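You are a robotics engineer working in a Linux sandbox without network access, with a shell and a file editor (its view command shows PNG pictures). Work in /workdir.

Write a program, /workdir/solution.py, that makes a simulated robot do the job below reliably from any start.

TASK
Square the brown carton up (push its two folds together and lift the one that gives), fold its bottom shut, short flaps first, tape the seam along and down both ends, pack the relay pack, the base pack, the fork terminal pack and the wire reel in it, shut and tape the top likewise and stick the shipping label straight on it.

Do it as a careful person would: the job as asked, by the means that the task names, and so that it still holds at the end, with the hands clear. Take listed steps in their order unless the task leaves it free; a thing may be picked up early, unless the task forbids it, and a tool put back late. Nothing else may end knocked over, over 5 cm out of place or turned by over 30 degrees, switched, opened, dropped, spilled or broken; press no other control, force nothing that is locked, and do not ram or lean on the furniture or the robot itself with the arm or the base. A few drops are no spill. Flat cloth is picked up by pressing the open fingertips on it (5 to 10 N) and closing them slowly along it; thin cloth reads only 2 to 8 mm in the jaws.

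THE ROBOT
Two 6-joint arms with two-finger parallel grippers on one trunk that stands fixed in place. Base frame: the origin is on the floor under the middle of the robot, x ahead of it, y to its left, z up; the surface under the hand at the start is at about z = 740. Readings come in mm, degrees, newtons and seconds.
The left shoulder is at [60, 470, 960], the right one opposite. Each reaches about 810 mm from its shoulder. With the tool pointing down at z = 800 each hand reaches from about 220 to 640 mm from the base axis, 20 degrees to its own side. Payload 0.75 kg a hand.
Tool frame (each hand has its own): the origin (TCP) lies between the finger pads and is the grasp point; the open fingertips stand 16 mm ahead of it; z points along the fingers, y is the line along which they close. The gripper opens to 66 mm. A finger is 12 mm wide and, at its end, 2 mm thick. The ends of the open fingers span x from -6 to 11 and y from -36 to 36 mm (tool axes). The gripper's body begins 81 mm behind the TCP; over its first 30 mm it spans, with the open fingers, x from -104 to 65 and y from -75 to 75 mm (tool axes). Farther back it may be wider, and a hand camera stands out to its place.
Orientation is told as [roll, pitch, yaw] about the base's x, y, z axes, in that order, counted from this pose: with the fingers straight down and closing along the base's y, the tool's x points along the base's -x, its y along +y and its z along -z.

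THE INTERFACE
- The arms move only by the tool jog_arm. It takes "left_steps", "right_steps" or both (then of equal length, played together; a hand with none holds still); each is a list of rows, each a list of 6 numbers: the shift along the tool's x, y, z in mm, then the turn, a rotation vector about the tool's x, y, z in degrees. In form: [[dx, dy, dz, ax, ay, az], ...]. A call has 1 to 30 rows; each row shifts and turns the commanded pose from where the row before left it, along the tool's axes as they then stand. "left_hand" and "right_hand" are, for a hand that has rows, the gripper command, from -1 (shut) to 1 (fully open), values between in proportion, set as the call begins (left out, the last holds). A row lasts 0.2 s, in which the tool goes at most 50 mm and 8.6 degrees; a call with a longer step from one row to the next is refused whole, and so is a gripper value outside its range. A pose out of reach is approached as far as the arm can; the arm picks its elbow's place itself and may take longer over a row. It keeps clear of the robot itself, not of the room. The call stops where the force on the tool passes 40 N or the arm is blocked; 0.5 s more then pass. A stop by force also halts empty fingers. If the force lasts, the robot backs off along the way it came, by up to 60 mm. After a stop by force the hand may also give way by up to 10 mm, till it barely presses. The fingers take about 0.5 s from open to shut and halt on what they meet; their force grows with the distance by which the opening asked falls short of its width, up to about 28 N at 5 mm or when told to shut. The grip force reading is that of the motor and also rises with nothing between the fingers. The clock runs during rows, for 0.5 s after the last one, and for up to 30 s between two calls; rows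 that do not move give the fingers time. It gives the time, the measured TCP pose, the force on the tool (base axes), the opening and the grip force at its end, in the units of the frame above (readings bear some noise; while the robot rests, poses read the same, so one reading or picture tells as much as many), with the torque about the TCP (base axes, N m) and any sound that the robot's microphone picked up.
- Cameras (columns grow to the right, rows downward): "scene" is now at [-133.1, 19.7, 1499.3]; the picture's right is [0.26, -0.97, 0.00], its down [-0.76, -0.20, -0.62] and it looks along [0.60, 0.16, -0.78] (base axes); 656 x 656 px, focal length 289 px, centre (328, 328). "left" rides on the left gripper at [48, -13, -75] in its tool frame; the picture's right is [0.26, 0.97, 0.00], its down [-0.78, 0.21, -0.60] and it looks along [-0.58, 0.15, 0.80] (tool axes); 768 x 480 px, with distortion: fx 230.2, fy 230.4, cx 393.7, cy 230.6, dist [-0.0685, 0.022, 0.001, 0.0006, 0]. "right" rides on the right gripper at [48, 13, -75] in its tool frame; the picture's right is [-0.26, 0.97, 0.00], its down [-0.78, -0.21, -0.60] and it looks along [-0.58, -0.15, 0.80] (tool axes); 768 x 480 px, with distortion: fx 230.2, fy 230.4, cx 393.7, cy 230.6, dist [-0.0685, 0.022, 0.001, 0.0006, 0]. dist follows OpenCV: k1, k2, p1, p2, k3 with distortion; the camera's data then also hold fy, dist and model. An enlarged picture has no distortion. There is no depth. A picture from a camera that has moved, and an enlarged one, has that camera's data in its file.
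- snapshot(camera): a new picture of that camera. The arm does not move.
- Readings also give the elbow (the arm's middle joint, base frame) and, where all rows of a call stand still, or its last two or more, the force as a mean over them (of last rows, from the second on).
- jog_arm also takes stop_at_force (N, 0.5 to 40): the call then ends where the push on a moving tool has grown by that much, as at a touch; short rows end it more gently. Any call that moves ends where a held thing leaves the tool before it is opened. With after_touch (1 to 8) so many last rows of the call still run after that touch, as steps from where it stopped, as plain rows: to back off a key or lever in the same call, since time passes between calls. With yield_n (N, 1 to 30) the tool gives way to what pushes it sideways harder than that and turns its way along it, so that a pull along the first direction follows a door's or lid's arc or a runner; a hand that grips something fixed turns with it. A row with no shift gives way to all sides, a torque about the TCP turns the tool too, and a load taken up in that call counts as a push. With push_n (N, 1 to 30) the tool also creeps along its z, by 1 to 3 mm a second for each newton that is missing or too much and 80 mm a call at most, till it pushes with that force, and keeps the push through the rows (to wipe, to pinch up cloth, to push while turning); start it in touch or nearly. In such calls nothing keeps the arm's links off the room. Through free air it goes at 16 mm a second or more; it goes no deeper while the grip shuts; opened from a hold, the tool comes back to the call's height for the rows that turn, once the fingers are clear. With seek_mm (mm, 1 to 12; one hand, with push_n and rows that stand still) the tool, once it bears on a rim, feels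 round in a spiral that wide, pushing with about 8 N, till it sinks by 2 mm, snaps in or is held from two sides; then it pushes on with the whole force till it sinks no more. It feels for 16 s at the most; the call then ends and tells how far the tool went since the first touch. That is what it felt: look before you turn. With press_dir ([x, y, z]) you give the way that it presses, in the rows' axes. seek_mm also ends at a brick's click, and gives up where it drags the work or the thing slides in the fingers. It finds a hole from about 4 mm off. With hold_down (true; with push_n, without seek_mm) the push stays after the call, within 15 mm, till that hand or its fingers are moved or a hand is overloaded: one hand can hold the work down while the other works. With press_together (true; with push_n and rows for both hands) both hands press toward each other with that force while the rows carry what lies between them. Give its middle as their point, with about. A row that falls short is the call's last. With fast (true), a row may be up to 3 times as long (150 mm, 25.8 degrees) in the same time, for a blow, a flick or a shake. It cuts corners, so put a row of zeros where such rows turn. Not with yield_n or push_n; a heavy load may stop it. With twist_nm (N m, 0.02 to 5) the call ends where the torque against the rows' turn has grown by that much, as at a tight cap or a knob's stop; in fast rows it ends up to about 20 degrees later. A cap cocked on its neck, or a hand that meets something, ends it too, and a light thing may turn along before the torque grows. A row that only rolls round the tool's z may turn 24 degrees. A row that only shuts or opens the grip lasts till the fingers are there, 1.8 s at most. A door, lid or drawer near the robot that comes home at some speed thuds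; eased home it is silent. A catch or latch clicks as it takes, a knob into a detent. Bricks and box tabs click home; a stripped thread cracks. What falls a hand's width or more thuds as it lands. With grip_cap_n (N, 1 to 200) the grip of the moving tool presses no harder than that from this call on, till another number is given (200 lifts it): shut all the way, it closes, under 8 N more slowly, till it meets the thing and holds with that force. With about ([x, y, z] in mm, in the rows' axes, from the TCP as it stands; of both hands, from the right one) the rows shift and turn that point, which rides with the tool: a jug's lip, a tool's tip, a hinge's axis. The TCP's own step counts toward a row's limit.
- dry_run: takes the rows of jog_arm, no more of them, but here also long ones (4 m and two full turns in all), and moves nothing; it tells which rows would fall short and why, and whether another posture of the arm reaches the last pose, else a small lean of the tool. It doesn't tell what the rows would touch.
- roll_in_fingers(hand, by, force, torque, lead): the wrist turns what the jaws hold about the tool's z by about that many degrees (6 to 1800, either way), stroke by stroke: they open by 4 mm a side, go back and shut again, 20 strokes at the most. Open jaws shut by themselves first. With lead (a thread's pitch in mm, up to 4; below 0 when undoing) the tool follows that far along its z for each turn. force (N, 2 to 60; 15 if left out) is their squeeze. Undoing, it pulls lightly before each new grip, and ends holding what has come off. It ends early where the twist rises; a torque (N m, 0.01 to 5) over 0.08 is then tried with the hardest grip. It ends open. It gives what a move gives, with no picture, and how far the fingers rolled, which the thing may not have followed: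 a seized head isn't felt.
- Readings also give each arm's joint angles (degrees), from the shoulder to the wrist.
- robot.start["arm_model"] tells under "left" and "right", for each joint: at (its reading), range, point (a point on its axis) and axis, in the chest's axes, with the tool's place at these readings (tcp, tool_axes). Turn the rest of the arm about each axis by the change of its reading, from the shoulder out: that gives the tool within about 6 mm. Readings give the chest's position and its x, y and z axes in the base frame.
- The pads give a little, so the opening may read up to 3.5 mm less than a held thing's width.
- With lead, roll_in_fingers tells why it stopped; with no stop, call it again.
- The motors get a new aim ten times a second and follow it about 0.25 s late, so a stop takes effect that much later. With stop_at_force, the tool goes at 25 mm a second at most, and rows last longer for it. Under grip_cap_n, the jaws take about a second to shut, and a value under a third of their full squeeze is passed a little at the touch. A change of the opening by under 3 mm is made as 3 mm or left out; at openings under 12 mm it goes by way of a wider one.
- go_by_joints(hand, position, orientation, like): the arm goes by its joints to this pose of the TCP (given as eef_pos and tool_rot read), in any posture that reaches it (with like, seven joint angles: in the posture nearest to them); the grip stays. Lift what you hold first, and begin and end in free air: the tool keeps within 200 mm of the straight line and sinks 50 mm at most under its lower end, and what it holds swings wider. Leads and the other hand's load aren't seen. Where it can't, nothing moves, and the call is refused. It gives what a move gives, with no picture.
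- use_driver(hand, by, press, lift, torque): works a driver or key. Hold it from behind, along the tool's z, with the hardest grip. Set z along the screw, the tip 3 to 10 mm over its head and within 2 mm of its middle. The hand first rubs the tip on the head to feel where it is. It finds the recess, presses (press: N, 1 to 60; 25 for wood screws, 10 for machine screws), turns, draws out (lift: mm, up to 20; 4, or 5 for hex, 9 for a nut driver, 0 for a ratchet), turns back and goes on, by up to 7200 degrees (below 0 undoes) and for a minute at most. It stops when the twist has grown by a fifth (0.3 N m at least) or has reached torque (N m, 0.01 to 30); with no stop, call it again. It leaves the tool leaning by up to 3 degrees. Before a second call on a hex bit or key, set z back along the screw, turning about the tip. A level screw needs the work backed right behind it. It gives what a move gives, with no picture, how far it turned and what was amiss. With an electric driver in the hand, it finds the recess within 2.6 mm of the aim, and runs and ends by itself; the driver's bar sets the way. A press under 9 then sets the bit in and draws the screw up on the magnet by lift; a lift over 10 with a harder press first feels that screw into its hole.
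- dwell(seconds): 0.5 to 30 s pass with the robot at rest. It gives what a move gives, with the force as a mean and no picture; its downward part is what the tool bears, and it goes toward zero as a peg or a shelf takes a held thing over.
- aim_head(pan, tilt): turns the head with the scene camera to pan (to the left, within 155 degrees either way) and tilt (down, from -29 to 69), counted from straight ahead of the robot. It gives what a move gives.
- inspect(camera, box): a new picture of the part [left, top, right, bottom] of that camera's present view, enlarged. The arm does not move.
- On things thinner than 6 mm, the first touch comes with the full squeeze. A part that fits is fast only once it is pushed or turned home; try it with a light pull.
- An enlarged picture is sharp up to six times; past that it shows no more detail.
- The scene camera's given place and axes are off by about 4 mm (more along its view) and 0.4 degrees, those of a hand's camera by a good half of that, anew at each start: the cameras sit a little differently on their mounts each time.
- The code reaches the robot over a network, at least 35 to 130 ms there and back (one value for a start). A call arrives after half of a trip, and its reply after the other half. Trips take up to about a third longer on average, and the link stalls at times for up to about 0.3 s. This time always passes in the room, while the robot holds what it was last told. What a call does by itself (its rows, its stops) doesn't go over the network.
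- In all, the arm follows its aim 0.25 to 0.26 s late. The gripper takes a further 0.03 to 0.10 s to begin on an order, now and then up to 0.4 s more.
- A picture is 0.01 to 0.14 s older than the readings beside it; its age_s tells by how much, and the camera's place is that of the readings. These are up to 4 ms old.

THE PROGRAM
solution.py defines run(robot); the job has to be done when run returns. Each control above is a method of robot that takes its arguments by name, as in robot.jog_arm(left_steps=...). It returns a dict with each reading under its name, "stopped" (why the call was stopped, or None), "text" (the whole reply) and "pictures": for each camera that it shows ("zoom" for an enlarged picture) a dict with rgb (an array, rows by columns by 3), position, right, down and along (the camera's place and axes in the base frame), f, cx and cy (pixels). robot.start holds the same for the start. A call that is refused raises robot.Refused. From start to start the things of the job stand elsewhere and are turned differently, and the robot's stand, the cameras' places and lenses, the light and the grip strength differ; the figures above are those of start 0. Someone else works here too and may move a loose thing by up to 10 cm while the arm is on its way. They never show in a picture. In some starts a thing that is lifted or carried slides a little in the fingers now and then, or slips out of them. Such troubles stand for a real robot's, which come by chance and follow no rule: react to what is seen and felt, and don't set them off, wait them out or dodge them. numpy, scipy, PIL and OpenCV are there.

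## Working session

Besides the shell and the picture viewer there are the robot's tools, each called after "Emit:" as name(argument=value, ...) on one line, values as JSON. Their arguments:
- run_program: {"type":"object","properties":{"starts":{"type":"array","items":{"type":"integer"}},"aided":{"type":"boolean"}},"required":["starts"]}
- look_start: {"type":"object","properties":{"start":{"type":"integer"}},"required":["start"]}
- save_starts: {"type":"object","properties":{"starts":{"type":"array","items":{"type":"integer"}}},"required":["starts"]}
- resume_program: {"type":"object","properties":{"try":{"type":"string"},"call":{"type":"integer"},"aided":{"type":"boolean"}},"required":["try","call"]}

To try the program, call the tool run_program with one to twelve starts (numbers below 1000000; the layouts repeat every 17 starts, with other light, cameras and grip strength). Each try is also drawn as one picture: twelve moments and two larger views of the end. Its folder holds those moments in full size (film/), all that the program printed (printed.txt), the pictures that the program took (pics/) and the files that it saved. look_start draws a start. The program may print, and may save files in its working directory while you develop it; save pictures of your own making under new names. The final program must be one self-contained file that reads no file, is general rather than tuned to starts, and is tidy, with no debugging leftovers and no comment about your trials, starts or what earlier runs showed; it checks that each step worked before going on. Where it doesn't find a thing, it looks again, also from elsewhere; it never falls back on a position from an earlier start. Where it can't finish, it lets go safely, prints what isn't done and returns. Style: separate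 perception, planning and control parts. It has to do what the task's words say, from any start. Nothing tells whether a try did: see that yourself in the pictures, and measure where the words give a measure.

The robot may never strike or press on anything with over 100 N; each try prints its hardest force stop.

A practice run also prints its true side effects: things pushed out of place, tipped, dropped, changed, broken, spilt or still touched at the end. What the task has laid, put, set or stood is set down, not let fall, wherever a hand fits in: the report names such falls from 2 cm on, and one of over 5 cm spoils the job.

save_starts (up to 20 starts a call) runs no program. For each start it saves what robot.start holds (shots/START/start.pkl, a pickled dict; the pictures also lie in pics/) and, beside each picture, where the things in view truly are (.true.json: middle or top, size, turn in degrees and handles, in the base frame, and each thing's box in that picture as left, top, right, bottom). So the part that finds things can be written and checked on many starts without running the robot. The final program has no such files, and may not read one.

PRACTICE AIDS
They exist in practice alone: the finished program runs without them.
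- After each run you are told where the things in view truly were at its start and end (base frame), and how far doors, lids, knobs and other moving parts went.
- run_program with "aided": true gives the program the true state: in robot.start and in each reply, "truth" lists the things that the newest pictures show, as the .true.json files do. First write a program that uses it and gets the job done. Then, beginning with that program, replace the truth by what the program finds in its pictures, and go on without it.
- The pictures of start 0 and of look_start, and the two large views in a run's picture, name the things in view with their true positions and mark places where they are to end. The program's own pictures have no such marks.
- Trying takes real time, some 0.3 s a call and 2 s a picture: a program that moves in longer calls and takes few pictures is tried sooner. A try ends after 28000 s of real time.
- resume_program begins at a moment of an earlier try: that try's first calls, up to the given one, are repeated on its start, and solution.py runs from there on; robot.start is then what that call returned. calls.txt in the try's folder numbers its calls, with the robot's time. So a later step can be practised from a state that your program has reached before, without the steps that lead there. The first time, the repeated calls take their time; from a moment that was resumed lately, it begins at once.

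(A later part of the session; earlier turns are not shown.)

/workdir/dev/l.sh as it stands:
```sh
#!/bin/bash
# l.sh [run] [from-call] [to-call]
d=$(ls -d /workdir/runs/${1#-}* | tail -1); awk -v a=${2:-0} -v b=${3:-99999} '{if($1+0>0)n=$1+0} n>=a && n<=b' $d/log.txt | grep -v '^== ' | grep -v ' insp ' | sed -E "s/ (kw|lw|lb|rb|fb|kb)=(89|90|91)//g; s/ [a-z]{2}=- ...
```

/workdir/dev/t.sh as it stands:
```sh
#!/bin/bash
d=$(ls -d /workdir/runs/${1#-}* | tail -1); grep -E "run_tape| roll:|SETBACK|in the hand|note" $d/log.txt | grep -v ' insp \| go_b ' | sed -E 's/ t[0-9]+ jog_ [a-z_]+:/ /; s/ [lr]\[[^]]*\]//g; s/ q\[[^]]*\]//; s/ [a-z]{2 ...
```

```bash
cd /workdir && bash dev/l.sh 118_start220 553 760 | sed -E 's/ F\[[^]]*\]//g; s/ q\[[^]]*\]//' | grep -v -E "take_gun|show_gun" | cut -c1-170 | head -150
```

```text
553 t1284 jog_ tape:2217  r[ 347 -519  209] o22 rol[ 319 -357   20] TRUE[ 259 -378  -45] d-1 lean39/47 C[ 321 -159  792] y163 t90 ft=90 lt=90
554 t1285 jog_ tape:2217  r[ 375 -568  201] o22 rol[ 353 -374   11] TRUE[ 293 -412  -59] d-2 lean36/41 C[ 321 -159  792] y163 t90
555 t1287 jog_ tape:2217  r[ 376 -571  124] o22 rol[ 355 -375  -65] TRUE[ 334 -385  -80] d-1 lean57/28 C[ 321 -159  792] y163 t90
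556 t1291 jog_ tape:2217  r[ 377 -571   16] o22 rol[ 356 -376 -173] TRUE[ 358 -367  -86] d2 lean81/7 C[ 321 -159  792] y163 t90
557 t1293 jog_ tape:2217  r[ 378 -571   13] o22 C[ 321 -159  792] y163 t90
558 t1294 jog_ tape:2217  r[ 377 -572   11] o56 C[ 321 -159  792] y163 t90
559 t1296 jog_ tape:2217  r[ 367 -573   54] o56 C[ 321 -159  792] y163 t90
560 t1298 jog_ tape:2218  r[ 365 -571  152] o56 C[ 321 -159  792] y163 t90
   fit carton [341.7 -83.3 -16.2  90.7  89.9  87.8  90.   89. ] 0.62 0.81
   fit carton [341.7 -83.3 -16.2  90.6  89.8  87.3  90.   88.5] 0.62 0.82
567 t1307 jog_ fold_long_flaps:2191  l[300 -42 181] o50 C[ 321 -159  792] y163 t90 ft=90 kt=90 lt=90 rt=91
568 t1311 jog_ fold_long_flaps:2193  l[290 -80 113] o50 C[ 321 -159  792] y163 t90 ft=90 kt=90 lt=90 rt=91
569 t1312 jog_ fold_long_flaps:2194  r[ 336 -509  359] o56 C[ 321 -159  792] y163 t90 ft=90 kt=90 lt=90 rt=91
   fit carton [339.5 -83.  -16.2  89.1  90.   82.8  90.   79.3] 0.47 0.98
571 t1315 jog_ back_off:1954  l[291 -80 113] o66 C[ 321 -159  792] y163 t90 ft=90 kt=90 lt=90 rt=91
572 t1319 jog_ back_off:1954  l[296 -59 310] o66 C[ 320 -157  792] y163 t90 ft=90 kt=90 lt=90 rt=91
   fit carton [341.4 -82.4 -16.6  90.6  89.8  87.1  90.   88.2] 0.62 0.85
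577 t1328 jog_ fold_long_flaps:2191  l[301 -41 181] o50 C[ 320 -157  792] y163 t90 ft=90 kt=90 lt=90 rt=91
578 t1329 jog_ fold_long_flaps:2192  l[301 -40 180] o50 C[ 320 -157  792] y163 t90 ft=90 kt=90 lt=90 rt=91
579 t1330 jog_ fold_long_flaps:2192  l[298 -40 179] o50 C[ 320 -157  792] y163 t90 ft=90 kt=90 lt=90 rt=91
580 t1331 jog_ fold_long_flaps:2192  l[298 -40 179] o50 C[ 320 -157  792] y163 t90 ft=90 kt=90 lt=90 rt=91
581 t1332 jog_ fold_long_flaps:2192  l[299 -41 180] o50 C[ 320 -157  792] y163 t90 ft=90 kt=90 lt=90 rt=91
582 t1336 jog_ fold_long_flaps:2193  l[290 -80 113] o50 C[ 320 -157  792] y163 t90 ft=90 kt=90 lt=90 rt=91
583 t1338 jog_ fold_long_flaps:2194  r[ 336 -509  360] o56 C[ 320 -157  792] y163 t90 ft=90 kt=90 lt=90 rt=91
   fit carton [340.2 -82.3 -16.6  89.9  90.   82.6  90.   81.4] 0.45 0.98
   fit tape gun [ 433.7 -537.2   17.8] 0.85 0.94
   fit tape gun [ 433.8 -537.2   17.8] 0.82 0.96
   fit tape gun in the hand [ 7.5  0.4 -4.7  3.9  7.2  0.5] 0.62 0.89
   fit tape gun in the hand [-0.3  0.6 -0.   0.   0.   0. ] 0.60 0.89
604 t1378 jog_ run_tape:2271  r[ 311 -260  363] o0 rol[ -10 -182   73] C[ 320 -157  792] y163 t90 ft=90 kt=90 lt=90 rt=91 heard: thud stopped in row 5 (right hand)
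SETBACK something slipped from the fingers
605 t1379 jog_ back_off:1954  l[292 -83 118] o66 C[ 320 -157  792] y163 t90 ft=90 kt=90 lt=90 rt=91
606 t1383 jog_ back_off:1954  l[298 -56 321] o66 C[ 320 -157  792] y163 t90 ft=90 kt=90 lt=90 rt=91
   fit carton [340.6 -82.1 -16.6  90.   89.9  82.8  90.   81.9] 0.66 0.99
   fit carton [340.8 -82.2 -16.6  90.3  89.9  82.9  90.   82.6] 0.63 0.94
615 t1396 jog_ fold_long_flaps:2191  l[298 -40 180] o50 C[ 320 -157  792] y163 t90 ft=90 kt=90 lt=90 rt=91
616 t1400 jog_ fold_long_flaps:2193  l[290 -79 113] o50 C[ 320 -157  792] y163 t90 ft=90 kt=90 lt=90 rt=91
617 t1401 jog_ fold_long_flaps:2194  r[ 335 -509  360] o0 C[ 320 -157  792] y163 t90 ft=90 kt=90 lt=90 rt=91
   fit carton [338.3 -81.8 -16.7  88.3  90.   82.7  90.   77.2] 0.46 0.89
619 t1404 jog_ back_off:1954  l[290 -79 113] o66 C[ 320 -157  792] y163 t90 ft=90 kt=90 lt=90 rt=91
620 t1408 jog_ back_off:1954  l[295 -56 310] o66 C[ 319 -156  792] y163 t90 ft=90 kt=90 lt=90 rt=91
   fit carton [340.7 -80.7 -17.2  90.4  89.9  82.9  90.   82.9] 0.62 0.94
625 t1417 jog_ fold_long_flaps:2191  l[302 -38 180] o50 C[ 319 -156  792] y163 t90 ft=90 kt=90 lt=90 rt=91
626 t1418 jog_ fold_long_flaps:2192  l[299 -39 181] o50 C[ 319 -156  792] y163 t90 ft=90 kt=90 lt=90 rt=91
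627 t1422 jog_ fold_long_flaps:2193  l[287 -79 113] o50 C[ 319 -156  792] y163 t90 ft=90 kt=90 lt=90 rt=91
628 t1423 jog_ fold_long_flaps:2194  r[ 335 -509  361] o0 C[ 319 -156  792] y163 t90 ft=90 kt=90 lt=90 rt=91
   fit carton [337.7 -80.3 -17.2  88.   90.   82.8  90.   76.4] 0.45 0.91
630 t1426 jog_ back_off:1954  l[287 -78 113] o66 C[ 319 -156  792] y163 t90 ft=90 kt=90 lt=90 rt=91
631 t1430 jog_ back_off:1954  l[294 -54 311] o66 C[ 319 -155  792] y162 t90 ft=90 kt=90 lt=90 rt=91
   fit carton [340.6 -80.1 -17.4  90.4  89.8  82.9  90.   83.1] 0.63 0.94
636 t1439 jog_ fold_long_flaps:2191  l[301 -39 181] o50 C[ 319 -155  792] y162 t90 ft=90 kt=90 lt=90 rt=91
637 t1440 jog_ fold_long_flaps:2192  l[298 -38 181] o50 C[ 319 -155  792] y162 t90 ft=90 kt=90 lt=90 rt=91
638 t1444 jog_ fold_long_flaps:2193  l[288 -76 112] o50 C[ 319 -155  792] y162 t90 ft=90 kt=90 lt=90 rt=91
639 t1445 jog_ fold_long_flaps:2194  r[ 335 -509  361] o0 C[ 319 -155  792] y162 t90 ft=90 kt=90 lt=90 rt=91
   fit carton [338.1 -79.8 -17.4  88.5  90.   82.7  90.   77.2] 0.44 0.90
641 t1448 jog_ back_off:1954  l[289 -75 112] o66 C[ 319 -155  792] y162 t90 ft=90 kt=90 lt=90 rt=91
642 t1452 jog_ back_off:1954  l[293 -54 311] o66 C[ 319 -154  792] y162 t90 ft=90 kt=90 lt=90 rt=91
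SETBACK the long flaps are not held down
   fit carton [340.5 -79.6 -17.7  90.4  89.8  82.9  90.   83.3] 0.63 0.94
   fit carton [340.5 -79.6 -17.7  90.5  89.8  82.9  90.   83.4] 0.63 0.94
649 t1462 jog_ fold_long_flaps:2191  l[301 -38 181] o50 C[ 319 -154  792] y162 t90 ft=90 kt=90 lt=90 rt=91
650 t1463 jog_ fold_long_flaps:2192  l[301 -37 181] o50 C[ 319 -154  792] y162 t90 ft=90 kt=90 lt=90 rt=91
651 t1467 jog_ fold_long_flaps:2193  l[288 -75 112] o50 C[ 319 -154  792] y162 t90 ft=90 kt=90 lt=90 rt=91
652 t1468 jog_ fold_long_flaps:2194  r[ 335 -509  361] o0 C[ 319 -154  792] y162 t90 ft=90 kt=90 lt=90 rt=91
   fit carton [337.6 -79.2 -17.7  88.3  90.   82.7  90.   76.7] 0.49 0.91
654 t1471 jog_ back_off:1954  l[289 -75 113] o66 C[ 319 -154  792] y162 t90 ft=90 kt=90 lt=90 rt=91
655 t1475 jog_ back_off:1954  l[295 -52 309] o66 C[ 318 -153  792] y162 t90 ft=90 kt=90 lt=90 rt=91
   fit carton [340.3 -78.5 -18.2  90.5  89.7  82.9  90.   83.4] 0.64 0.94
660 t1484 jog_ fold_long_flaps:2191  l[300 -36 182] o50 C[ 318 -153  792] y162 t90 ft=90 kt=90 lt=90 rt=91
661 t1485 jog_ fold_long_flaps:2192  l[300 -36 181] o50 C[ 318 -153  792] y162 t90 ft=90 kt=90 lt=90 rt=91
662 t1489 jog_ fold_long_flaps:2193  l[290 -73 113] o50 C[ 318 -153  792] y162 t90 ft=90 kt=90 lt=90 rt=91
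663 t1490 jog_ fold_long_flaps:2194  r[ 336 -509  361] o0 C[ 318 -153  792] y162 t90 ft=90 kt=90 lt=90 rt=91
   fit carton [339.7 -78.5 -18.1  89.9  90.   82.5  90.   81.5] 0.48 1.00
   fit tape gun [ 506.3 -482.    52.6] 0.17 0.17
   fit tape gun [ 108.2 -478.8    3. ] 0.00 0.00
   fit tape gun [ 507.4 -491.9   45. ] 0.11 0.11
   fit tape gun [ 128.6 -134.3   48. ] 0.00 0.00
SETBACK the tape gun is not seen as expected
675 t1498 jog_ back_off:1954  l[290 -73 113] o66 C[ 318 -153  792] y162 t90 ft=90 kt=90 lt=90 rt=91
676 t1502 jog_ back_off:1954  l[293 -51 311] o66 C[ 317 -152  792] y161 t90 ft=90 kt=90 lt=90 rt=91
   fit carton [340.  -77.3 -18.5  90.2  89.9  82.7  90.   82.1] 0.64 0.97
   fit carton [340.1 -77.4 -18.5  90.4  89.9  82.8  90.   82.7] 0.63 0.94
683 t1512 jog_ fold_long_flaps:2191  l[299 -36 182] o50 C[ 317 -152  792] y161 t90 ft=90 kt=90 lt=90 rt=91
684 t1513 jog_ fold_long_flaps:2192  l[297 -35 179] o50 C[ 317 -152  792] y161 t90 ft=90 kt=90 lt=90 rt=91
685 t1514 jog_ fold_long_flaps:2192  l[303 -34 181] o50 C[ 317 -152  792] y161 t90 ft=90 kt=90 lt=90 rt=91
686 t1515 jog_ fold_long_flaps:2192  l[302 -34 180] o50 C[ 317 -152  792] y161 t90 ft=90 kt=90 lt=90 rt=91
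687 t1516 jog_ fold_long_flaps:2192  l[298 -35 181] o50 C[ 317 -152  792] y161 t90 ft=90 kt=90 lt=90 rt=91
688 t1520 jog_ fold_long_flaps:2193  l[287 -72 113] o50 C[ 317 -152  792] y161 t90 ft=90 kt=90 lt=90 rt=91
689 t1521 jog_ fold_long_flaps:2194  r[ 336 -509  361] o0 C[ 317 -152  792] y161 t90 ft=90 kt=90 lt=90 rt=91
   fit carton [337.5 -76.9 -18.5  88.3  90.   82.6  90.   76.7] 0.47 0.90
691 t1524 jog_ back_off:1954  l[287 -71 113] o66 C[ 317 -152  792] y161 t90 ft=90 kt=90 lt=90 rt=91
692 t1528 jog_ back_off:1954  l[295 -50 309] o66 C[ 316 -151  792] y161 t90 ft=90 kt=90 lt=90 rt=91
   fit carton [339.9 -76.  -19.1  90.4  89.9  82.7  90.   82.9] 0.63 0.96
697 t1537 jog_ fold_long_flaps:2191  l[301 -34 180] o50 C[ 316 -151  792] y161 t90 ft=90 kt=90 lt=90 rt=91
698 t1538 jog_ fold_long_flaps:2192  l[300 -32 180] o50 C[ 316 -151  792] y161 t90 ft=90 kt=90 lt=90 rt=91
699 t1542 jog_ fold_long_flaps:2193  l[288 -68 113] o50 C[ 316 -151  792] y161 t90 ft=90 kt=90 lt=90 rt=91
700 t1544 jog_ fold_long_flaps:2194  r[ 336 -509  361] o0 C[ 316 -151  792] y161 t90 ft=90 kt=90 lt=90 rt=91
   fit carton [337.  -75.4 -19.1  88.   90.   82.6  90.   75.7] 0.53 0.92
702 t1546 jog_ back_off:1954  l[288 -69 112] o66 C[ 316 -151  792] y161 t90 ft=90 kt=90 lt=90 rt=91
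703 t1550 jog_ back_off:1954  l[294 -48 311] o66 C[ 316 -150  792] y160 t90 ft=90 kt=90 lt=90 rt=91
   fit carton [339.8 -75.2 -19.4  90.4  89.8  82.8  90.   83. ] 0.64 0.95
708 t1559 jog_ fold_long_flaps:2191  l[302 -31 183] o50 C[ 316 -150  792] y160 t90 ft=90 kt=90 lt=90 rt=91
709 t1560 jog_ fold_long_flaps:2192  l[300 -32 179] o50 C[ 316 -150  792] y160 t90 ft=90 kt=90 lt=90 rt=91
710 t1564 jog_ fold_long_flaps:2193  l[287 -72 113] o50 C[ 316 -150  792] y160 t90 ft=90 kt=90 lt=90 rt=91
711 t1566 jog_ fold_long_flaps:2194  r[ 336 -509  361] o0 C[ 316 -150  792] y160 t90 ft=90 kt=90 lt=90 rt=91
   fit carton [339.3 -75.5 -19.2  90.1  90.   82.5  90.   81.9] 0.42 0.99
   fit tape gun [ 507.  -478.9   54.1] 0.21 0.21
   fit tape gun [  66.6 -451.5   -3. ] 0.00 0.00
   fit tape gun [ 508.1 -494.1   44.7] 0.10 0.10
   fit tape gun [ 134.2 -210.4 -117. ] 0.00 0.00
SETBACK the tape gun is not seen as expected
723 t1573 jog_ back_off:1954  l[288 -71 112] o66 C[ 316 -150  792] y160 t90 ft=90 kt=90 lt=90 rt=91
724 t1577 jog_ back_off:1954  l[294 -47 310] o66 C[ 316 -149  792] y160 t90 ft=90 kt=90 lt=90 rt=91
   fit carton [339.7 -74.6 -19.6  90.3  89.9  82.8  90.   82.4] 0.67 0.98
   fit carton [339.7 -74.7 -19.5  90.3  89.9  82.9  90.   82.8] 0.66 0.96
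731 t1587 jog_ fold_long_flaps:2191  l[300 -31 182] o50 C[ 316 -149  792] y160 t90 ft=90 kt=90 lt=90 rt=91
732 t1591 jog_ fold_long_flaps:2193  l[290 -69 113] o50 C[ 316 -149  792] y160 t90 ft=90 kt=90 lt=90 rt=91
733 t1592 jog_ fold_long_flaps:2194  r[ 336 -509  361] o0 C[ 316 -149  792] y160 t90 ft=90 kt=90 lt=90 rt=91
   fit carton [338.1 -74.4 -19.5  89.1  90.   82.6  90.   79. ] 0.53 0.98
735 t1595 jog_ back_off:1954  l[289 -69 112] o66 C[ 316 -149  792] y160 t90 ft=90 kt=90 lt=90 rt=91
736 t1599 jog_ back_off:1954  l[294 -47 311] o66 C[ 315 -148  792] y160 t90 ft=90 kt=90 lt=90 rt=91
   fit carton [339.5 -73.5 -20.   90.4  89.9  82.8  90.   83. ] 0.65 0.94
741 t1608 jog_ fold_long_flaps:2191  l[301 -29 180] o50 C[ 315 -148  792] y160 t90 ft=90 kt=90 lt=90 rt=91
742 t1611 jog_ fold_long_flaps:2193  l[289 -67 113] o50 C[ 315 -148  792] y160 t90 ft=90 kt=90 lt=90 rt=91
743 t1613 jog_ fold_long_flaps:2194  r[ 336 -509  361] o0 C[ 315 -148  792] y160 t90 ft=90 kt=90 lt=90 rt=91
   fit carton [337.  -72.9 -20.   88.4  90.   82.5  90.   76.9] 0.54 0.90
745 t1615 jog_ back_off:1954  l[289 -67 112] o66 C[ 315 -148  792] y160 t90 ft=90 kt=90 lt=90 rt=91
746 t1619 jog_ back_off:1954  l[294 -45 310] o66 C[ 314 -146  792] y159 t90 ft=90 kt=90 lt=90 rt=91
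   fit carton [339.4 -72.2 -20.5  90.4  89.8  82.8  90.   83.2] 0.66 0.95
751 t1628 jog_ fold_long_flaps:2191  l[301 -28 181] o50 C[ 314 -146  792] y159 t90 ft=90 kt=90 lt=90 rt=91
752 t1632 jog_ fold_long_flaps:2193  l[288 -66 113] o50 C[ 314 -146  792] y159 t90 ft=90 kt=90 lt=90 rt=91
753 t1633 jog_ fold_long_flaps:2194  r[ 336 -509  361] o0 C[ 314 -146  792] y159 t90 ft=90 kt=90 lt=90 rt=91
   fit carton [337.  -71.7 -20.5  88.5  90.   82.5  90.   77. ] 0.54 0.91
755 t1636 jog_ back_off:1954  l[289 -66 113] o66 C[ 314 -146  792] y159 t90 ft=90 kt=90 lt=90 rt=91
756 t1640 jog_ back_off:1954  l[294 -43 309] o66 C[ 314 -145  792] y159 t90 ft=90 kt=90 lt=90 rt=91
SETBACK the long flaps are not held down
```

```bash
cd /workdir && f(){ bash dev/l.sh $1 $2 $3 | sed -E 's/ F\[[^]]*\]//g; s/ q\[[^]]*\]//; s/ t[0-9]+ jog_//; s/ [a-z]{2}=(89|90|91)//g; s/  +/ /g' | cut -c1-165; }; f 118_start205 278 316; echo; f 118_start220 515 548
```

```text
278 take_gun:2233 r[ 430 -525 9] o55 C[ 308 -138 866] y-18 t90 kw=88 lw=88
279 take_gun:2235 r[ 430 -526 9] o22 C[ 308 -139 866] y-18 t90 kw=88 lw=88
280 take_gun:2237 r[ 431 -526 121] o22 rol[ 395 -357 -126] TRUE[ 394 -353 -141] d0 lean58/26 C[ 308 -139 866] y-18 t90 kw=88 lw=88
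281 take_gun:2238 r[ 431 -526 121] o22 rol[ 395 -357 -125] TRUE[ 395 -353 -140] d0 lean59/26 C[ 308 -139 866] y-18 t90 kw=88 lw=88
282 take_gun:2241 r[ 431 -526 200] o22 rol[ 395 -357 -47] TRUE[ 394 -354 -61] d0 lean59/26 C[ 308 -139 866] y-18 t90 kw=88 lw=88
283 show_gun:2257 r[ 299 -239 380] o22 rol[ 17 -199 20] TRUE[ 25 -181 14] d1 lean-3/1 C[ 308 -139 866] y-18 t90 kw=88 lw=88
284 show_gun:2257 r[ 304 -242 384] o22 rol[ -10 -186 25] TRUE[ 0 -169 20] d1 lean-6/-8 C[ 308 -139 866] y-18 t90 kw=88 lw=88
 fit tape gun in the hand [9.8 0.4 1.6 3.9 5.3 1.2] 0.61 0.90
286 show_gun:2257 r[ 303 -241 390] o22 rol[ -10 -186 23] TRUE[ -9 -182 27] d-0 lean-1/-9 C[ 308 -139 866] y-18 t90 kw=88 lw=88
 fit tape gun in the hand [ 0.6 0.8 0. -0. 0. -0.3] 0.61 0.90
288 run_tape:2271 r[ 302 -234 438] o22 rol[ -10 -186 70] TRUE[ -9 -180 75] d1 lean-2/1 C[ 308 -139 866] y-18 t90 kw=88 lw=88
289 run_tape:2272 r[ 499 -104 415] o22 rol[139 -1 48] TRUE[145 -51 64] d2 lean15/-3 C[ 308 -139 866] y-18 t90 kw=88 lw=88
290 roll:2293 r[ 499 -104 327] o22 rol[139 -1 -40] TRUE[144 -51 -24] d1 lean15/-3 C[ 308 -139 866] y-18 t90 kw=88 lw=88
291 roll:2294 r[ 500 -103 324] o22 rol[140 -2 -43] TRUE[146 -54 -26] d2 lean16/-3 C[ 308 -139 866] y-18 t90 kw=88 lw=88
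292 roll:2297 l[282 -55 184] o51 r[477 -93 323] o23 rol[107 0 -43] TRUE[128 -48 -31] d6 lean15/-3 C[ 308 -139 866] y-18 t90 kw=87 lw=87
293 roll:2299 r[455 -82 366] o24 rol[80 4 0] TRUE[118 -41 10] d11 lean14/-3 C[ 307 -139 866] y-18 t90 kw=87 lw=87
294 roll:2301 l[282 -55 184] o50 r[ 490 -101 405] o22 rol[130 -3 38] TRUE[131 -24 45] d-0 lean6/-1 C[ 307 -139 866] y-18 t90 kw=87 lw=8
295 show_gun:2257 r[481 -87 417] o22 rol[120 1 49] TRUE[126 -20 58] d0 lean7/11 C[ 307 -139 866] y-18 t90 kw=87 lw=87
 fit tape gun in the hand [-2.1 1.4 2.4 -2.9 -8. -0.2] 0.83 0.95
297 run_tape:2276 r[299 -13 347] o22 rol[102 23 46] TRUE[103 0 51] d-1 lean3/-6 C[ 307 -139 866] y-18 t90 kw=87 lw=87
298 roll:2293 r[299 -13 348] o22 rol[102 24 47] TRUE[102 0 50] d-1 lean3/-6 C[ 307 -139 866] y-18 t90 kw=87 lw=87
299 roll:2294 r[299 -13 346] o22 rol[99 24 42] TRUE[99 0 46] d-1 lean3/-6 C[ 307 -139 866] y-18 t90 kw=87 lw=87
300 roll:2294 r[299 -14 344] o22 rol[100 21 41] TRUE[99 -4 44] d-1 lean4/-7 C[ 307 -139 866] y-18 t90 kw=87 lw=87
301 roll:2297 l[281 -55 184] o49 r[293 -8 315] o22 rol[87 28 5] TRUE[91 -1 16] d2 lean3/-8 C[ 308 -139 866] y-18 t90 kw=87 lw=87
302 roll:2299 r[268 -3 306] o22 rol[60 19 -5] TRUE[ 66 -14 9] d3 lean4/-11 C[ 308 -138 866] y-18 t90 kw=87 lw=87 rb=94
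SETBACK no tape was laid on the seam
303 back_off:1954 r[265 3 333] o22 rol[63 27 31] TRUE[64 -7 39] d0 lean4/-9 C[ 308 -138 866] y-18 t90 kw=87 lw=87 rb=94
304 back_off:1954 r[ 418 -528 199] o22 rol[ 382 -358 -70] TRUE[ 387 -335 -78] d-1 lean55/30 C[ 312 -147 866] y-21 t90 fb=-41 kw=92 lw=92
305 back_off:1954 r[ 421 -528 121] o22 rol[ 385 -357 -146] TRUE[ 392 -333 -154] d-1 lean56/29 C[ 312 -147 866] y-21 t90 fb=-41 kw=92 lw=92
306 back_off:1954 r[ 423 -529 14] o22 rol[ 388 -358 -251] TRUE[ 418 -316 -161] d3 lean80/7 C[ 312 -147 866] y-21 t90 fb=-41 kw=92 lw=92
307 back_off:1954 r[ 423 -529 13] o22 C[ 312 -147 866] y-21 t90 fb=-41 kw=92 lw=92
308 back_off:1954 r[ 423 -529 13] o56 C[ 312 -147 866] y-21 t90 fb=-41 kw=92 lw=92
309 back_off:1954 r[ 411 -531 54] o56 C[ 312 -147 866] y-21 t90 fb=-41 kw=92 lw=92
310 back_off:1954 l[282 -55 185] o65 C[ 311 -144 867] y-20 t90 fb=-41 kw=92 lw=92
311 back_off:1954 l[284 -36 311] o66 C[ 308 -131 866] y-21 t90 fb=-41 kb=53 kw=92 lw=92 rb=86
314 back_off:1954 r[ 413 -531 54] o66 C[ 308 -131 866] y-21 t90 fb=-41
315 back_off:1954 r[ 407 -534 280] o66 C[ 308 -131 866] y-21 t90 fb=-41

515 take_gun:2233 r[ 389 -572 10] o55 C[ 304 -154 792] y161 t90
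516 take_gun:2235 r[ 389 -572 10] o22 C[ 304 -154 792] y161 t90
517 take_gun:2237 r[ 390 -572 120] o22 rol[ 372 -373 -52] TRUE[ 365 -373 -67] d0 lean58/25 C[ 304 -154 792] y161 t90
518 take_gun:2238 r[ 390 -571 121] o22 rol[ 371 -372 -52] TRUE[ 364 -371 -67] d1 lean58/25 C[ 304 -154 792] y161 t90
519 take_gun:2241 r[ 390 -571 200] o22 rol[ 371 -372 27] TRUE[ 364 -371 14] d1 lean58/24 C[ 304 -154 792] y161 t90
520 show_gun:2257 r[ 275 -257 369] o22 rol[ 47 -213 88] TRUE[ 47 -195 85] d1 lean2/10 C[ 304 -155 792] y161 t90
521 show_gun:2257 r[ 296 -261 383] o22 rol[ -9 -187 98] TRUE[ -4 -171 95] d1 lean-5/-10 C[ 304 -155 792] y161 t90
 fit tape gun in the hand [ 5.7 0.7 -0.4 3.1 4.6 0.8] 0.60 0.87
523 run_tape:2271 r[ 295 -254 360] o22 rol[ -9 -186 71] TRUE[ -11 -181 74] d0 lean-1/0 C[ 304 -155 792] y161 t90
524 run_tape:2272 r[ 494 -127 336] o22 rol[139 -2 47] TRUE[135 2 43] d-0 lean-1/0 C[ 304 -155 792] y161 t90
525 roll:2293 r[ 496 -126 247] o22 rol[140 0 -42] TRUE[137 3 -46] d-1 lean-1/0 C[ 304 -155 792] y161 t90
526 roll:2294 r[ 494 -126 248] o22 rol[139 -1 -41] TRUE[138 3 -46] d0 lean-1/0 C[ 304 -155 792] y161 t90
527 roll:2294 r[ 494 -128 244] o22 rol[139 -5 -45] TRUE[137 -3 -50] d-0 lean-0/0 C[ 304 -155 792] y161 t90
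528 roll:2297 l[277 -72 113] o51 r[ 474 -124 244] o22 rol[113 -6 -44] TRUE[128 -1 -51] d5 lean-1/-0 C[ 304 -155 792] y161 t90 kt=
529 roll:2299 r[ 467 -117 281] o23 rol[103 -3 -6] TRUE[127 1 -15] d7 lean-1/-0 C[ 304 -155 792] y161 t90 heard: snap, rip
530 roll:2301 l[277 -72 112] o50 r[ 486 -125 320] o22 rol[130 -5 31] TRUE[128 2 18] d0 lean-1/1 C[ 304 -155 792] y161 t90 kt=8
531 show_gun:2257 r[ 476 -111 337] o22 rol[120 1 48] TRUE[117 8 36] d-0 lean-2/12 C[ 304 -155 792] y161 t90
 fit tape gun in the hand [18.6 -3.4 -0.7 0.6 1.1 -5.4] 0.66 0.88
533 run_tape:2276 r[291 -61 270] o22 rol[102 -6 45] TRUE[111 3 36] d-0 lean-0/3 C[ 304 -155 792] y161 t90
534 roll:2293 r[291 -61 270] o22 rol[102 -6 45] TRUE[112 3 38] d0 lean-0/3 C[ 304 -155 792] y161 t90
535 roll:2294 r[290 -59 270] o22 rol[99 -4 41] TRUE[108 3 32] d-0 lean-1/2 C[ 304 -155 792] y161 t90
536 roll:2297 l[277 -72 113] o50 r[294 -61 237] o22 rol[100 -7 5] TRUE[119 2 9] d4 lean-1/1 C[ 304 -155 792] y161 t90 lt=9
537 roll:2299 r[255 -46 235] o23 rol[59 -4 3] TRUE[86 9 15] d7 lean-1/3 C[ 304 -155 792] y161 t90 heard: rip
538 run_tape:2281 l[344 -27 113] o50 C[ 304 -155 792] y161 t90
539 roll:2297 l[344 -27 113] o50 r[254 -45 234] o23 rol[58 -2 3] TRUE[83 12 14] d7 lean-2/3 C[ 304 -155 792] y161 t90 rt=9
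540 roll:2299 r[101 10 234] o23 rol[-105 1 3] TRUE[-79 17 15] d7 lean-2/3 C[ 304 -155 792] y161 t90 heard: rip, rip, 
541 roll:2299 r[100 11 235] o23 rol[-106 1 4] TRUE[-80 16 14] d7 lean-2/3 C[ 304 -155 792] y161 t90
542 roll:2293 r[ 48 32 189] o22 rol[-140 5 -12] TRUE[-127 24 -20] d-0 lean-1/5 C[ 304 -155 792] y161 t90
543 roll:2294 r[ 47 31 188] o22 rol[-141 3 -15] TRUE[-129 23 -23] d-0 lean-1/5 C[ 304 -155 792] y161 t90
544 roll:2297 l[328 -31 112] o50 r[ 63 25 191] o22 rol[-123 2 -9] TRUE[-127 21 -23] d-2 lean-1/2 C[ 320 -158 792] y163 t90 
545 roll:2299 r[ 63 27 173] o22 rol[-122 8 -26] TRUE[-126 21 -38] d-2 lean-2/1 C[ 321 -159 792] y163 t90
546 roll:2301 l[339 -29 112] o50 r[ 52 27 253] o22 rol[-135 1 51] TRUE[-139 22 40] d-1 lean-1/2 C[ 321 -159 792] y163 t90 
547 run_tape:2284 l[339 -31 182] o50 C[ 321 -159 792] y163 t90
```

```bash
cd /workdir && sed -n 1,135p src/35_finding.py
```

```text
# ----------------------------------------------------------------------------------------------
# Perception: the things of the job
# ----------------------------------------------------------------------------------------------

Thing = namedtuple("Thing", "pose size")
Sleeve = namedtuple("Sleeve", "pose rise")
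Bench = namedtuple("Bench", "near far left")
WIDE_REACHES = (50, 30, 20, 12, 8, 5)


def require(fit, what, seen=0.45, agreement=0.8):
    if fit.seen < seen or fit.agreement < agreement:
        raise Setback(f"the {what} is not seen as expected")
    return fit.values


def blobs(mask, least_area):
    contours, _ = cv2.findContours(np.uint8(mask), cv2.RETR_EXTERNAL, cv2.CHAIN_APPROX_SIMPLE)
    return [hull for hull in map(cv2.convexHull, contours) if cv2.contourArea(hull) >= least_area]


def filled(evidence):
    """Counts what a coloured rim encloses, such as a printed label, as part of the thing."""
    mask = np.zeros(evidence.shape, np.uint8)
    for hull in blobs(evidence > 0.5, 20):
        cv2.fillConvexPoly(mask, hull, 1)
    return np.where(cv2.erode(mask, np.ones((3, 3))) > 0, np.float32(1), evidence)


def without(view, evidence, bodies):
    """The evidence with what belongs to other known bodies struck out."""
    mask = cv2.dilate(silhouette(view.pixels(bodies), evidence.shape), np.ones((9, 9)))
    return np.minimum(evidence, 1 - mask)


def find_bench(view, known):
    """The table's near and left edges, and the foot of the leaflet, which stands below its brown drawings."""
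    xs, ys = np.arange(180, 420, 2), np.arange(-500, 600, 2)
    grey = sample(view.colours["grey"], view.pixels(block(xs, ys, (TABLE,))).reshape(len(xs), -1, 2))
    near = np.argmin(np.cumsum(grey[:, ys < 200].mean(1) - 0.42)[xs < 320])
    strip = grey[near + 3:near + 22, ys >= 0].mean(0)
    drawings = without(view, view.evidence("card", "orange"), known) > 0.5
    feet = [view.points(hull[:, 0], TABLE + 22) for hull in blobs(drawings, 100)]
    feet = [foot[:, 0].min() for foot in feet if foot[:, 0].min() > xs[near] + 340 and abs(foot[:, 1].mean()) < 480]
    return Bench(xs[near], min(feet, default=xs[near] + 390), 2 * np.argmax(np.cumsum(strip - 0.6)))


def spot_item(view, item, known):
    """The rough place of an item in a view of the whole table."""
    evidence = without(view, filled(view.evidence(item.colour, hiding=())), known)
    shape = shape_of(drum(0, 0, item.size[1] / 2, (6, item.size[2])))
    score, spot = slide_to_match(view, np.maximum(evidence, -0.1), shape, (430, 50, 0), 420)
    if score < 3:
        raise Setback(f"nothing {item.colour} is in view")
    return on_table(*spot)


def items_before(view, item, rough):
    """The pixels of other items that lie no farther from the camera than this one."""
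    mask, middle = np.zeros(view.rgb.shape[:2], np.uint8), place(rough, item.size[2] / 2 * Z)
    for colour in (other.colour for other in ITEMS.values() if other != item):
        for hull in blobs(view.colours[colour] > 0.5, 20):
            other = view.points(hull[:, 0], middle[2]).mean(0)
            if length(other - view.camera[:3, 3]) < length(middle - view.camera[:3, 3]) + 15:
                cv2.fillConvexPoly(mask, hull, 1)
    return mask > 0


def fit_item(view, item, rough, carton=None):
    """An item's place in a close view, with its size as it lies. Other items or a carton's near end may hide some."""
    floor = rough[2, 3] - TABLE
    evidence = view.evidence(item.colour, hiding=() if item.is_round or carton else ("dark",))
    shown = ~items_before(view, item, rough)
    if carton:
        shown &= silhouette(view.pixels(carton.bodies()[6:8]), evidence.shape) == 0
    if item.is_round:
        ringed = evidence - cv2.blur(evidence, (45, 45)) + 2 * cv2.blur(view.colours["dark"], (45, 45)) * (evidence > 0)
        spot = best_match(view, evidence + ringed, REEL_DISC + floor * Z, [(*rough[:2, 3], 0)], 30)
        x, y, _ = require(fit_on_table(view, evidence * shown, REEL_DISC + floor * Z, spot), "reel", 0.45, 0.6)
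        return Thing(on_table(x, y, 0, floor), item.size)
    evidence, fits = filled(evidence) * shown, {}
    spots = [spot_of(rough) + (0, 0, turn) for turn in ([0] if carton else range(0, 180, 15))]
    for size in (item.size, *(tuple(np.take(item.size, order)) for order in ((0, 2, 1), (1, 2, 0)))):
        shape = box_shape(*size) + floor * Z
        fits[size] = fit_on_table(view, evidence, shape, best_match(view, evidence, shape, spots, 40))
    size = max(fits, key=lambda size: fits[size].agreement + (0.3 if carton else 0.1) * (size == item.size))
    return Thing(on_table(*require(fits[size], f"{item.colour} pack", 0.2, 0.7), floor), size)


def is_same_place(item, pose, other, slack):
    turn = 0 if item.is_round else wrap(yaw_of(pose) - yaw_of(other), 180)
    return length(pose[:3, 3] - other[:3, 3]) < slack and abs(turn) < slack + 2


def colour_share(view, colour, points):
    return float(sample(view.colours[colour], view.pixels(points)[None]).mean())


def share_in_carton(view, item, carton):
    """How much of the carton's mouth shows an item's colour."""
    mouth = place(carton.rim, block(range(-60, HALF_LENGTH, 2), range(4 - HALF_WIDTH, HALF_WIDTH - 4, 2), (0,)))
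    return colour_share(view, item.colour, mouth)


def spot_feeder(view):
    behind_base = silhouette(view.pixels(shape_of(block((330, 900), (-900, 700), (TABLE,)))), view.rgb.shape[:2])
    return on_table(*best_match(view, view.colours["slate"] * behind_base - 0.25, FEEDER, [(560, 80, 0)], 220))


def label_evidence(view):
    return cv2.morphologyEx(view.evidence("white", hiding=()), cv2.MORPH_CLOSE, np.ones((7, 7)))


def fit_fed_label(view, rough):
    """The label on its feeder; its x points from the overhanging end to the other."""
    spots = [(*rough[:2, 3], yaw) for yaw in range(-40, 41, 10)]
    feeder = best_match(view, view.colours["slate"] - 0.25, FEEDER, spots, 50)
    return on_table(*require(fit_on_table(view, label_evidence(view), FED_LABEL, feeder), "label", agreement=0.7))


def spot_gun(view):
    spots = [(480, -550, yaw) for yaw in range(-180, 180, 15)]
    return on_table(*best_match(view, view.evidence("red", "orange"), GUN + GUN_HEIGHT * Z, spots, 300), GUN_HEIGHT)


def fit_lying_gun(view, rough):
    evidence, shape = view.evidence("red", "orange"), GUN + GUN_HEIGHT * Z
    spot = best_match(view, evidence, shape, [(*rough[:2, 3], yaw_of(rough) + a) for a in (-12, 0, 12)], 30)
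    return on_table(*require(fit_on_table(view, evidence, shape, spot), "tape gun", 0.3, 0.6), GUN_HEIGHT)


def fit_held_gun(view, rough):
    layer = Layer(view.evidence("red", "orange"),
                  lambda values: view.pixels(place(rough @ shift(-50) @ from_step(values) @ shift(50), GUN_WITH_TAPE)))
    fit = fit_outlines([layer], np.zeros(6), (8, 3, 10, 6, 8, 2), (120, 80, *WIDE_REACHES))
```

```bash
cd /workdir; wc -l src/*.py; cat src/46_tape.py
```

```text
   229 src/10_geometry.py
   121 src/20_models.py
   227 src/30_perception.py
   210 src/35_finding.py
   142 src/40_planning.py
   151 src/42_room.py
   214 src/44_carton.py
    67 src/46_tape.py
    73 src/47_packing.py
    86 src/48_places.py
   310 src/50_control.py
    75 src/55_eyes.py
   484 src/60_job.py
    12 src/90_run.py
  2401 total
# ----------------------------------------------------------------------------------------------
# Planning: the tape gun
# ----------------------------------------------------------------------------------------------

GUN_WIDTH, GUN_WEIGHT, ROLLER_FORCE = 21, 4.2, 3.8
GUN_CREEP = 13  # It is set down head first and slides forward as it levels out.
GUN_CLOUD = np.vstack([GUN_WITH_TAPE[:, ::3].reshape(-1, 3),
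                       *(np.linspace((75, 35, z), (150, -42, z), 7) for z in (-24, 0, 24))])
Stroke = namedtuple("Stroke", "coming rolling going give")


def on_gun_handle(lean):
    """The handle lies on the finger pads; any deeper in the hand it would twist."""
    return shift(-49, -16, -1) @ ry(180 - lean) @ TIPS_FROM_TCP


GUN_TAKEN, GUN_HANGING = on_gun_handle(8), on_gun_handle(35)


def rolling_gun(rim, x, up, trail, y=0):
    """The gun upright with its roller at a place along the seam, and its handle leaned toward the near end."""
    return rim @ shift(x, y, up) @ ry(-trail) @ pointing((0, 0, 0), -Y, -Z) @ shift(*-ROLLER)


def gun_beside(carton):
    return rolling_gun(carton.pose, -10, 200, 0, -190)


def showing_gun(roller, camera):
    """The gun upright and edge-on to the camera, so that its side plate does not hide the tape."""
    ahead, left, _ = roller - camera[:3, 3]
    return rolling_gun(shift(*roller) @ rz(math.degrees(math.atan2(left, ahead)) + 3), 0, 0, 0)


def tape_strokes(rim, hold, aside=0, stray=0):
    """The roller goes up the far wall, along the seam in two stretches, and down the near wall.

    The gun gives by turning in the fingers, which takes its roller down on the far wall and ahead on the top.
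    The push on the far wall makes the roller stray to the left, and it swings back on its way to the near wall.
    """
    end, top, ahead = HALF_LENGTH + CARD + ROLLER_RADIUS, CARD / 2 + ROLLER_RADIUS, rim[:3, 0]
    on_top = 58, -(ROLLER_FORCE + 0.6) * Z, -Z - 0.85 * ahead

    def hand(x, up, trail):
        left = np.interp(x, (-end, -HALF_LENGTH, 58, 95, end - 4), (2.5 - 0.1 * stray, 1.5 - 0.55 * stray,
                                                                   0.5 - 0.8 * stray, -1 - 0.8 * stray, -4))
        return rolling_gun(rim, x, up, trail, left + aside) @ hold

    def stroke(trail, push, give, *parts):
        coming, rolling, going = ([hand(x, up, trail) for x, up in part] for part in parts)
        return Stroke(coming, [Press(pose, push) for pose in rolling], going, give)

    return {"far end": stroke(0, -ROLLER_FORCE * ahead, 0.2 * Z - ahead, [(end + 14, 45), (end + 14, -44)],
                              [(end - 4, -43), (end - 4, -5)], [(end + 8, -4), (end + 5, 36)]),
            "first stretch": stroke(*on_top, [(98, 40)], [(96, top - 6), (60, top - 6)], []),
            "second stretch": stroke(*on_top, [], [(58, top - 12), (-HALF_LENGTH, top - 12)], []),
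            "near end": stroke(68, ROLLER_FORCE * ahead, ahead, [(-end - 16, 20), (-end - 16, -16)],
                               [(-end, -18), (-end, -44)], [(-end - 14, -36), (-end - 10, 50)])}


def steadying_path(rim):
    """The left hand leaves the seam and presses beside it, so that the roller does not shift the carton."""
    over = [on_long_flap(rim @ shift(x), "left", 90, radius, off, slope)
            for x, radius, off, slope in ((-52, 85, 30, 22), (-5, 25, 30, 30), (-5, 25, 11, 30))]
    return [*over[:-1], Press(over[-1], -10 * Z)]
```

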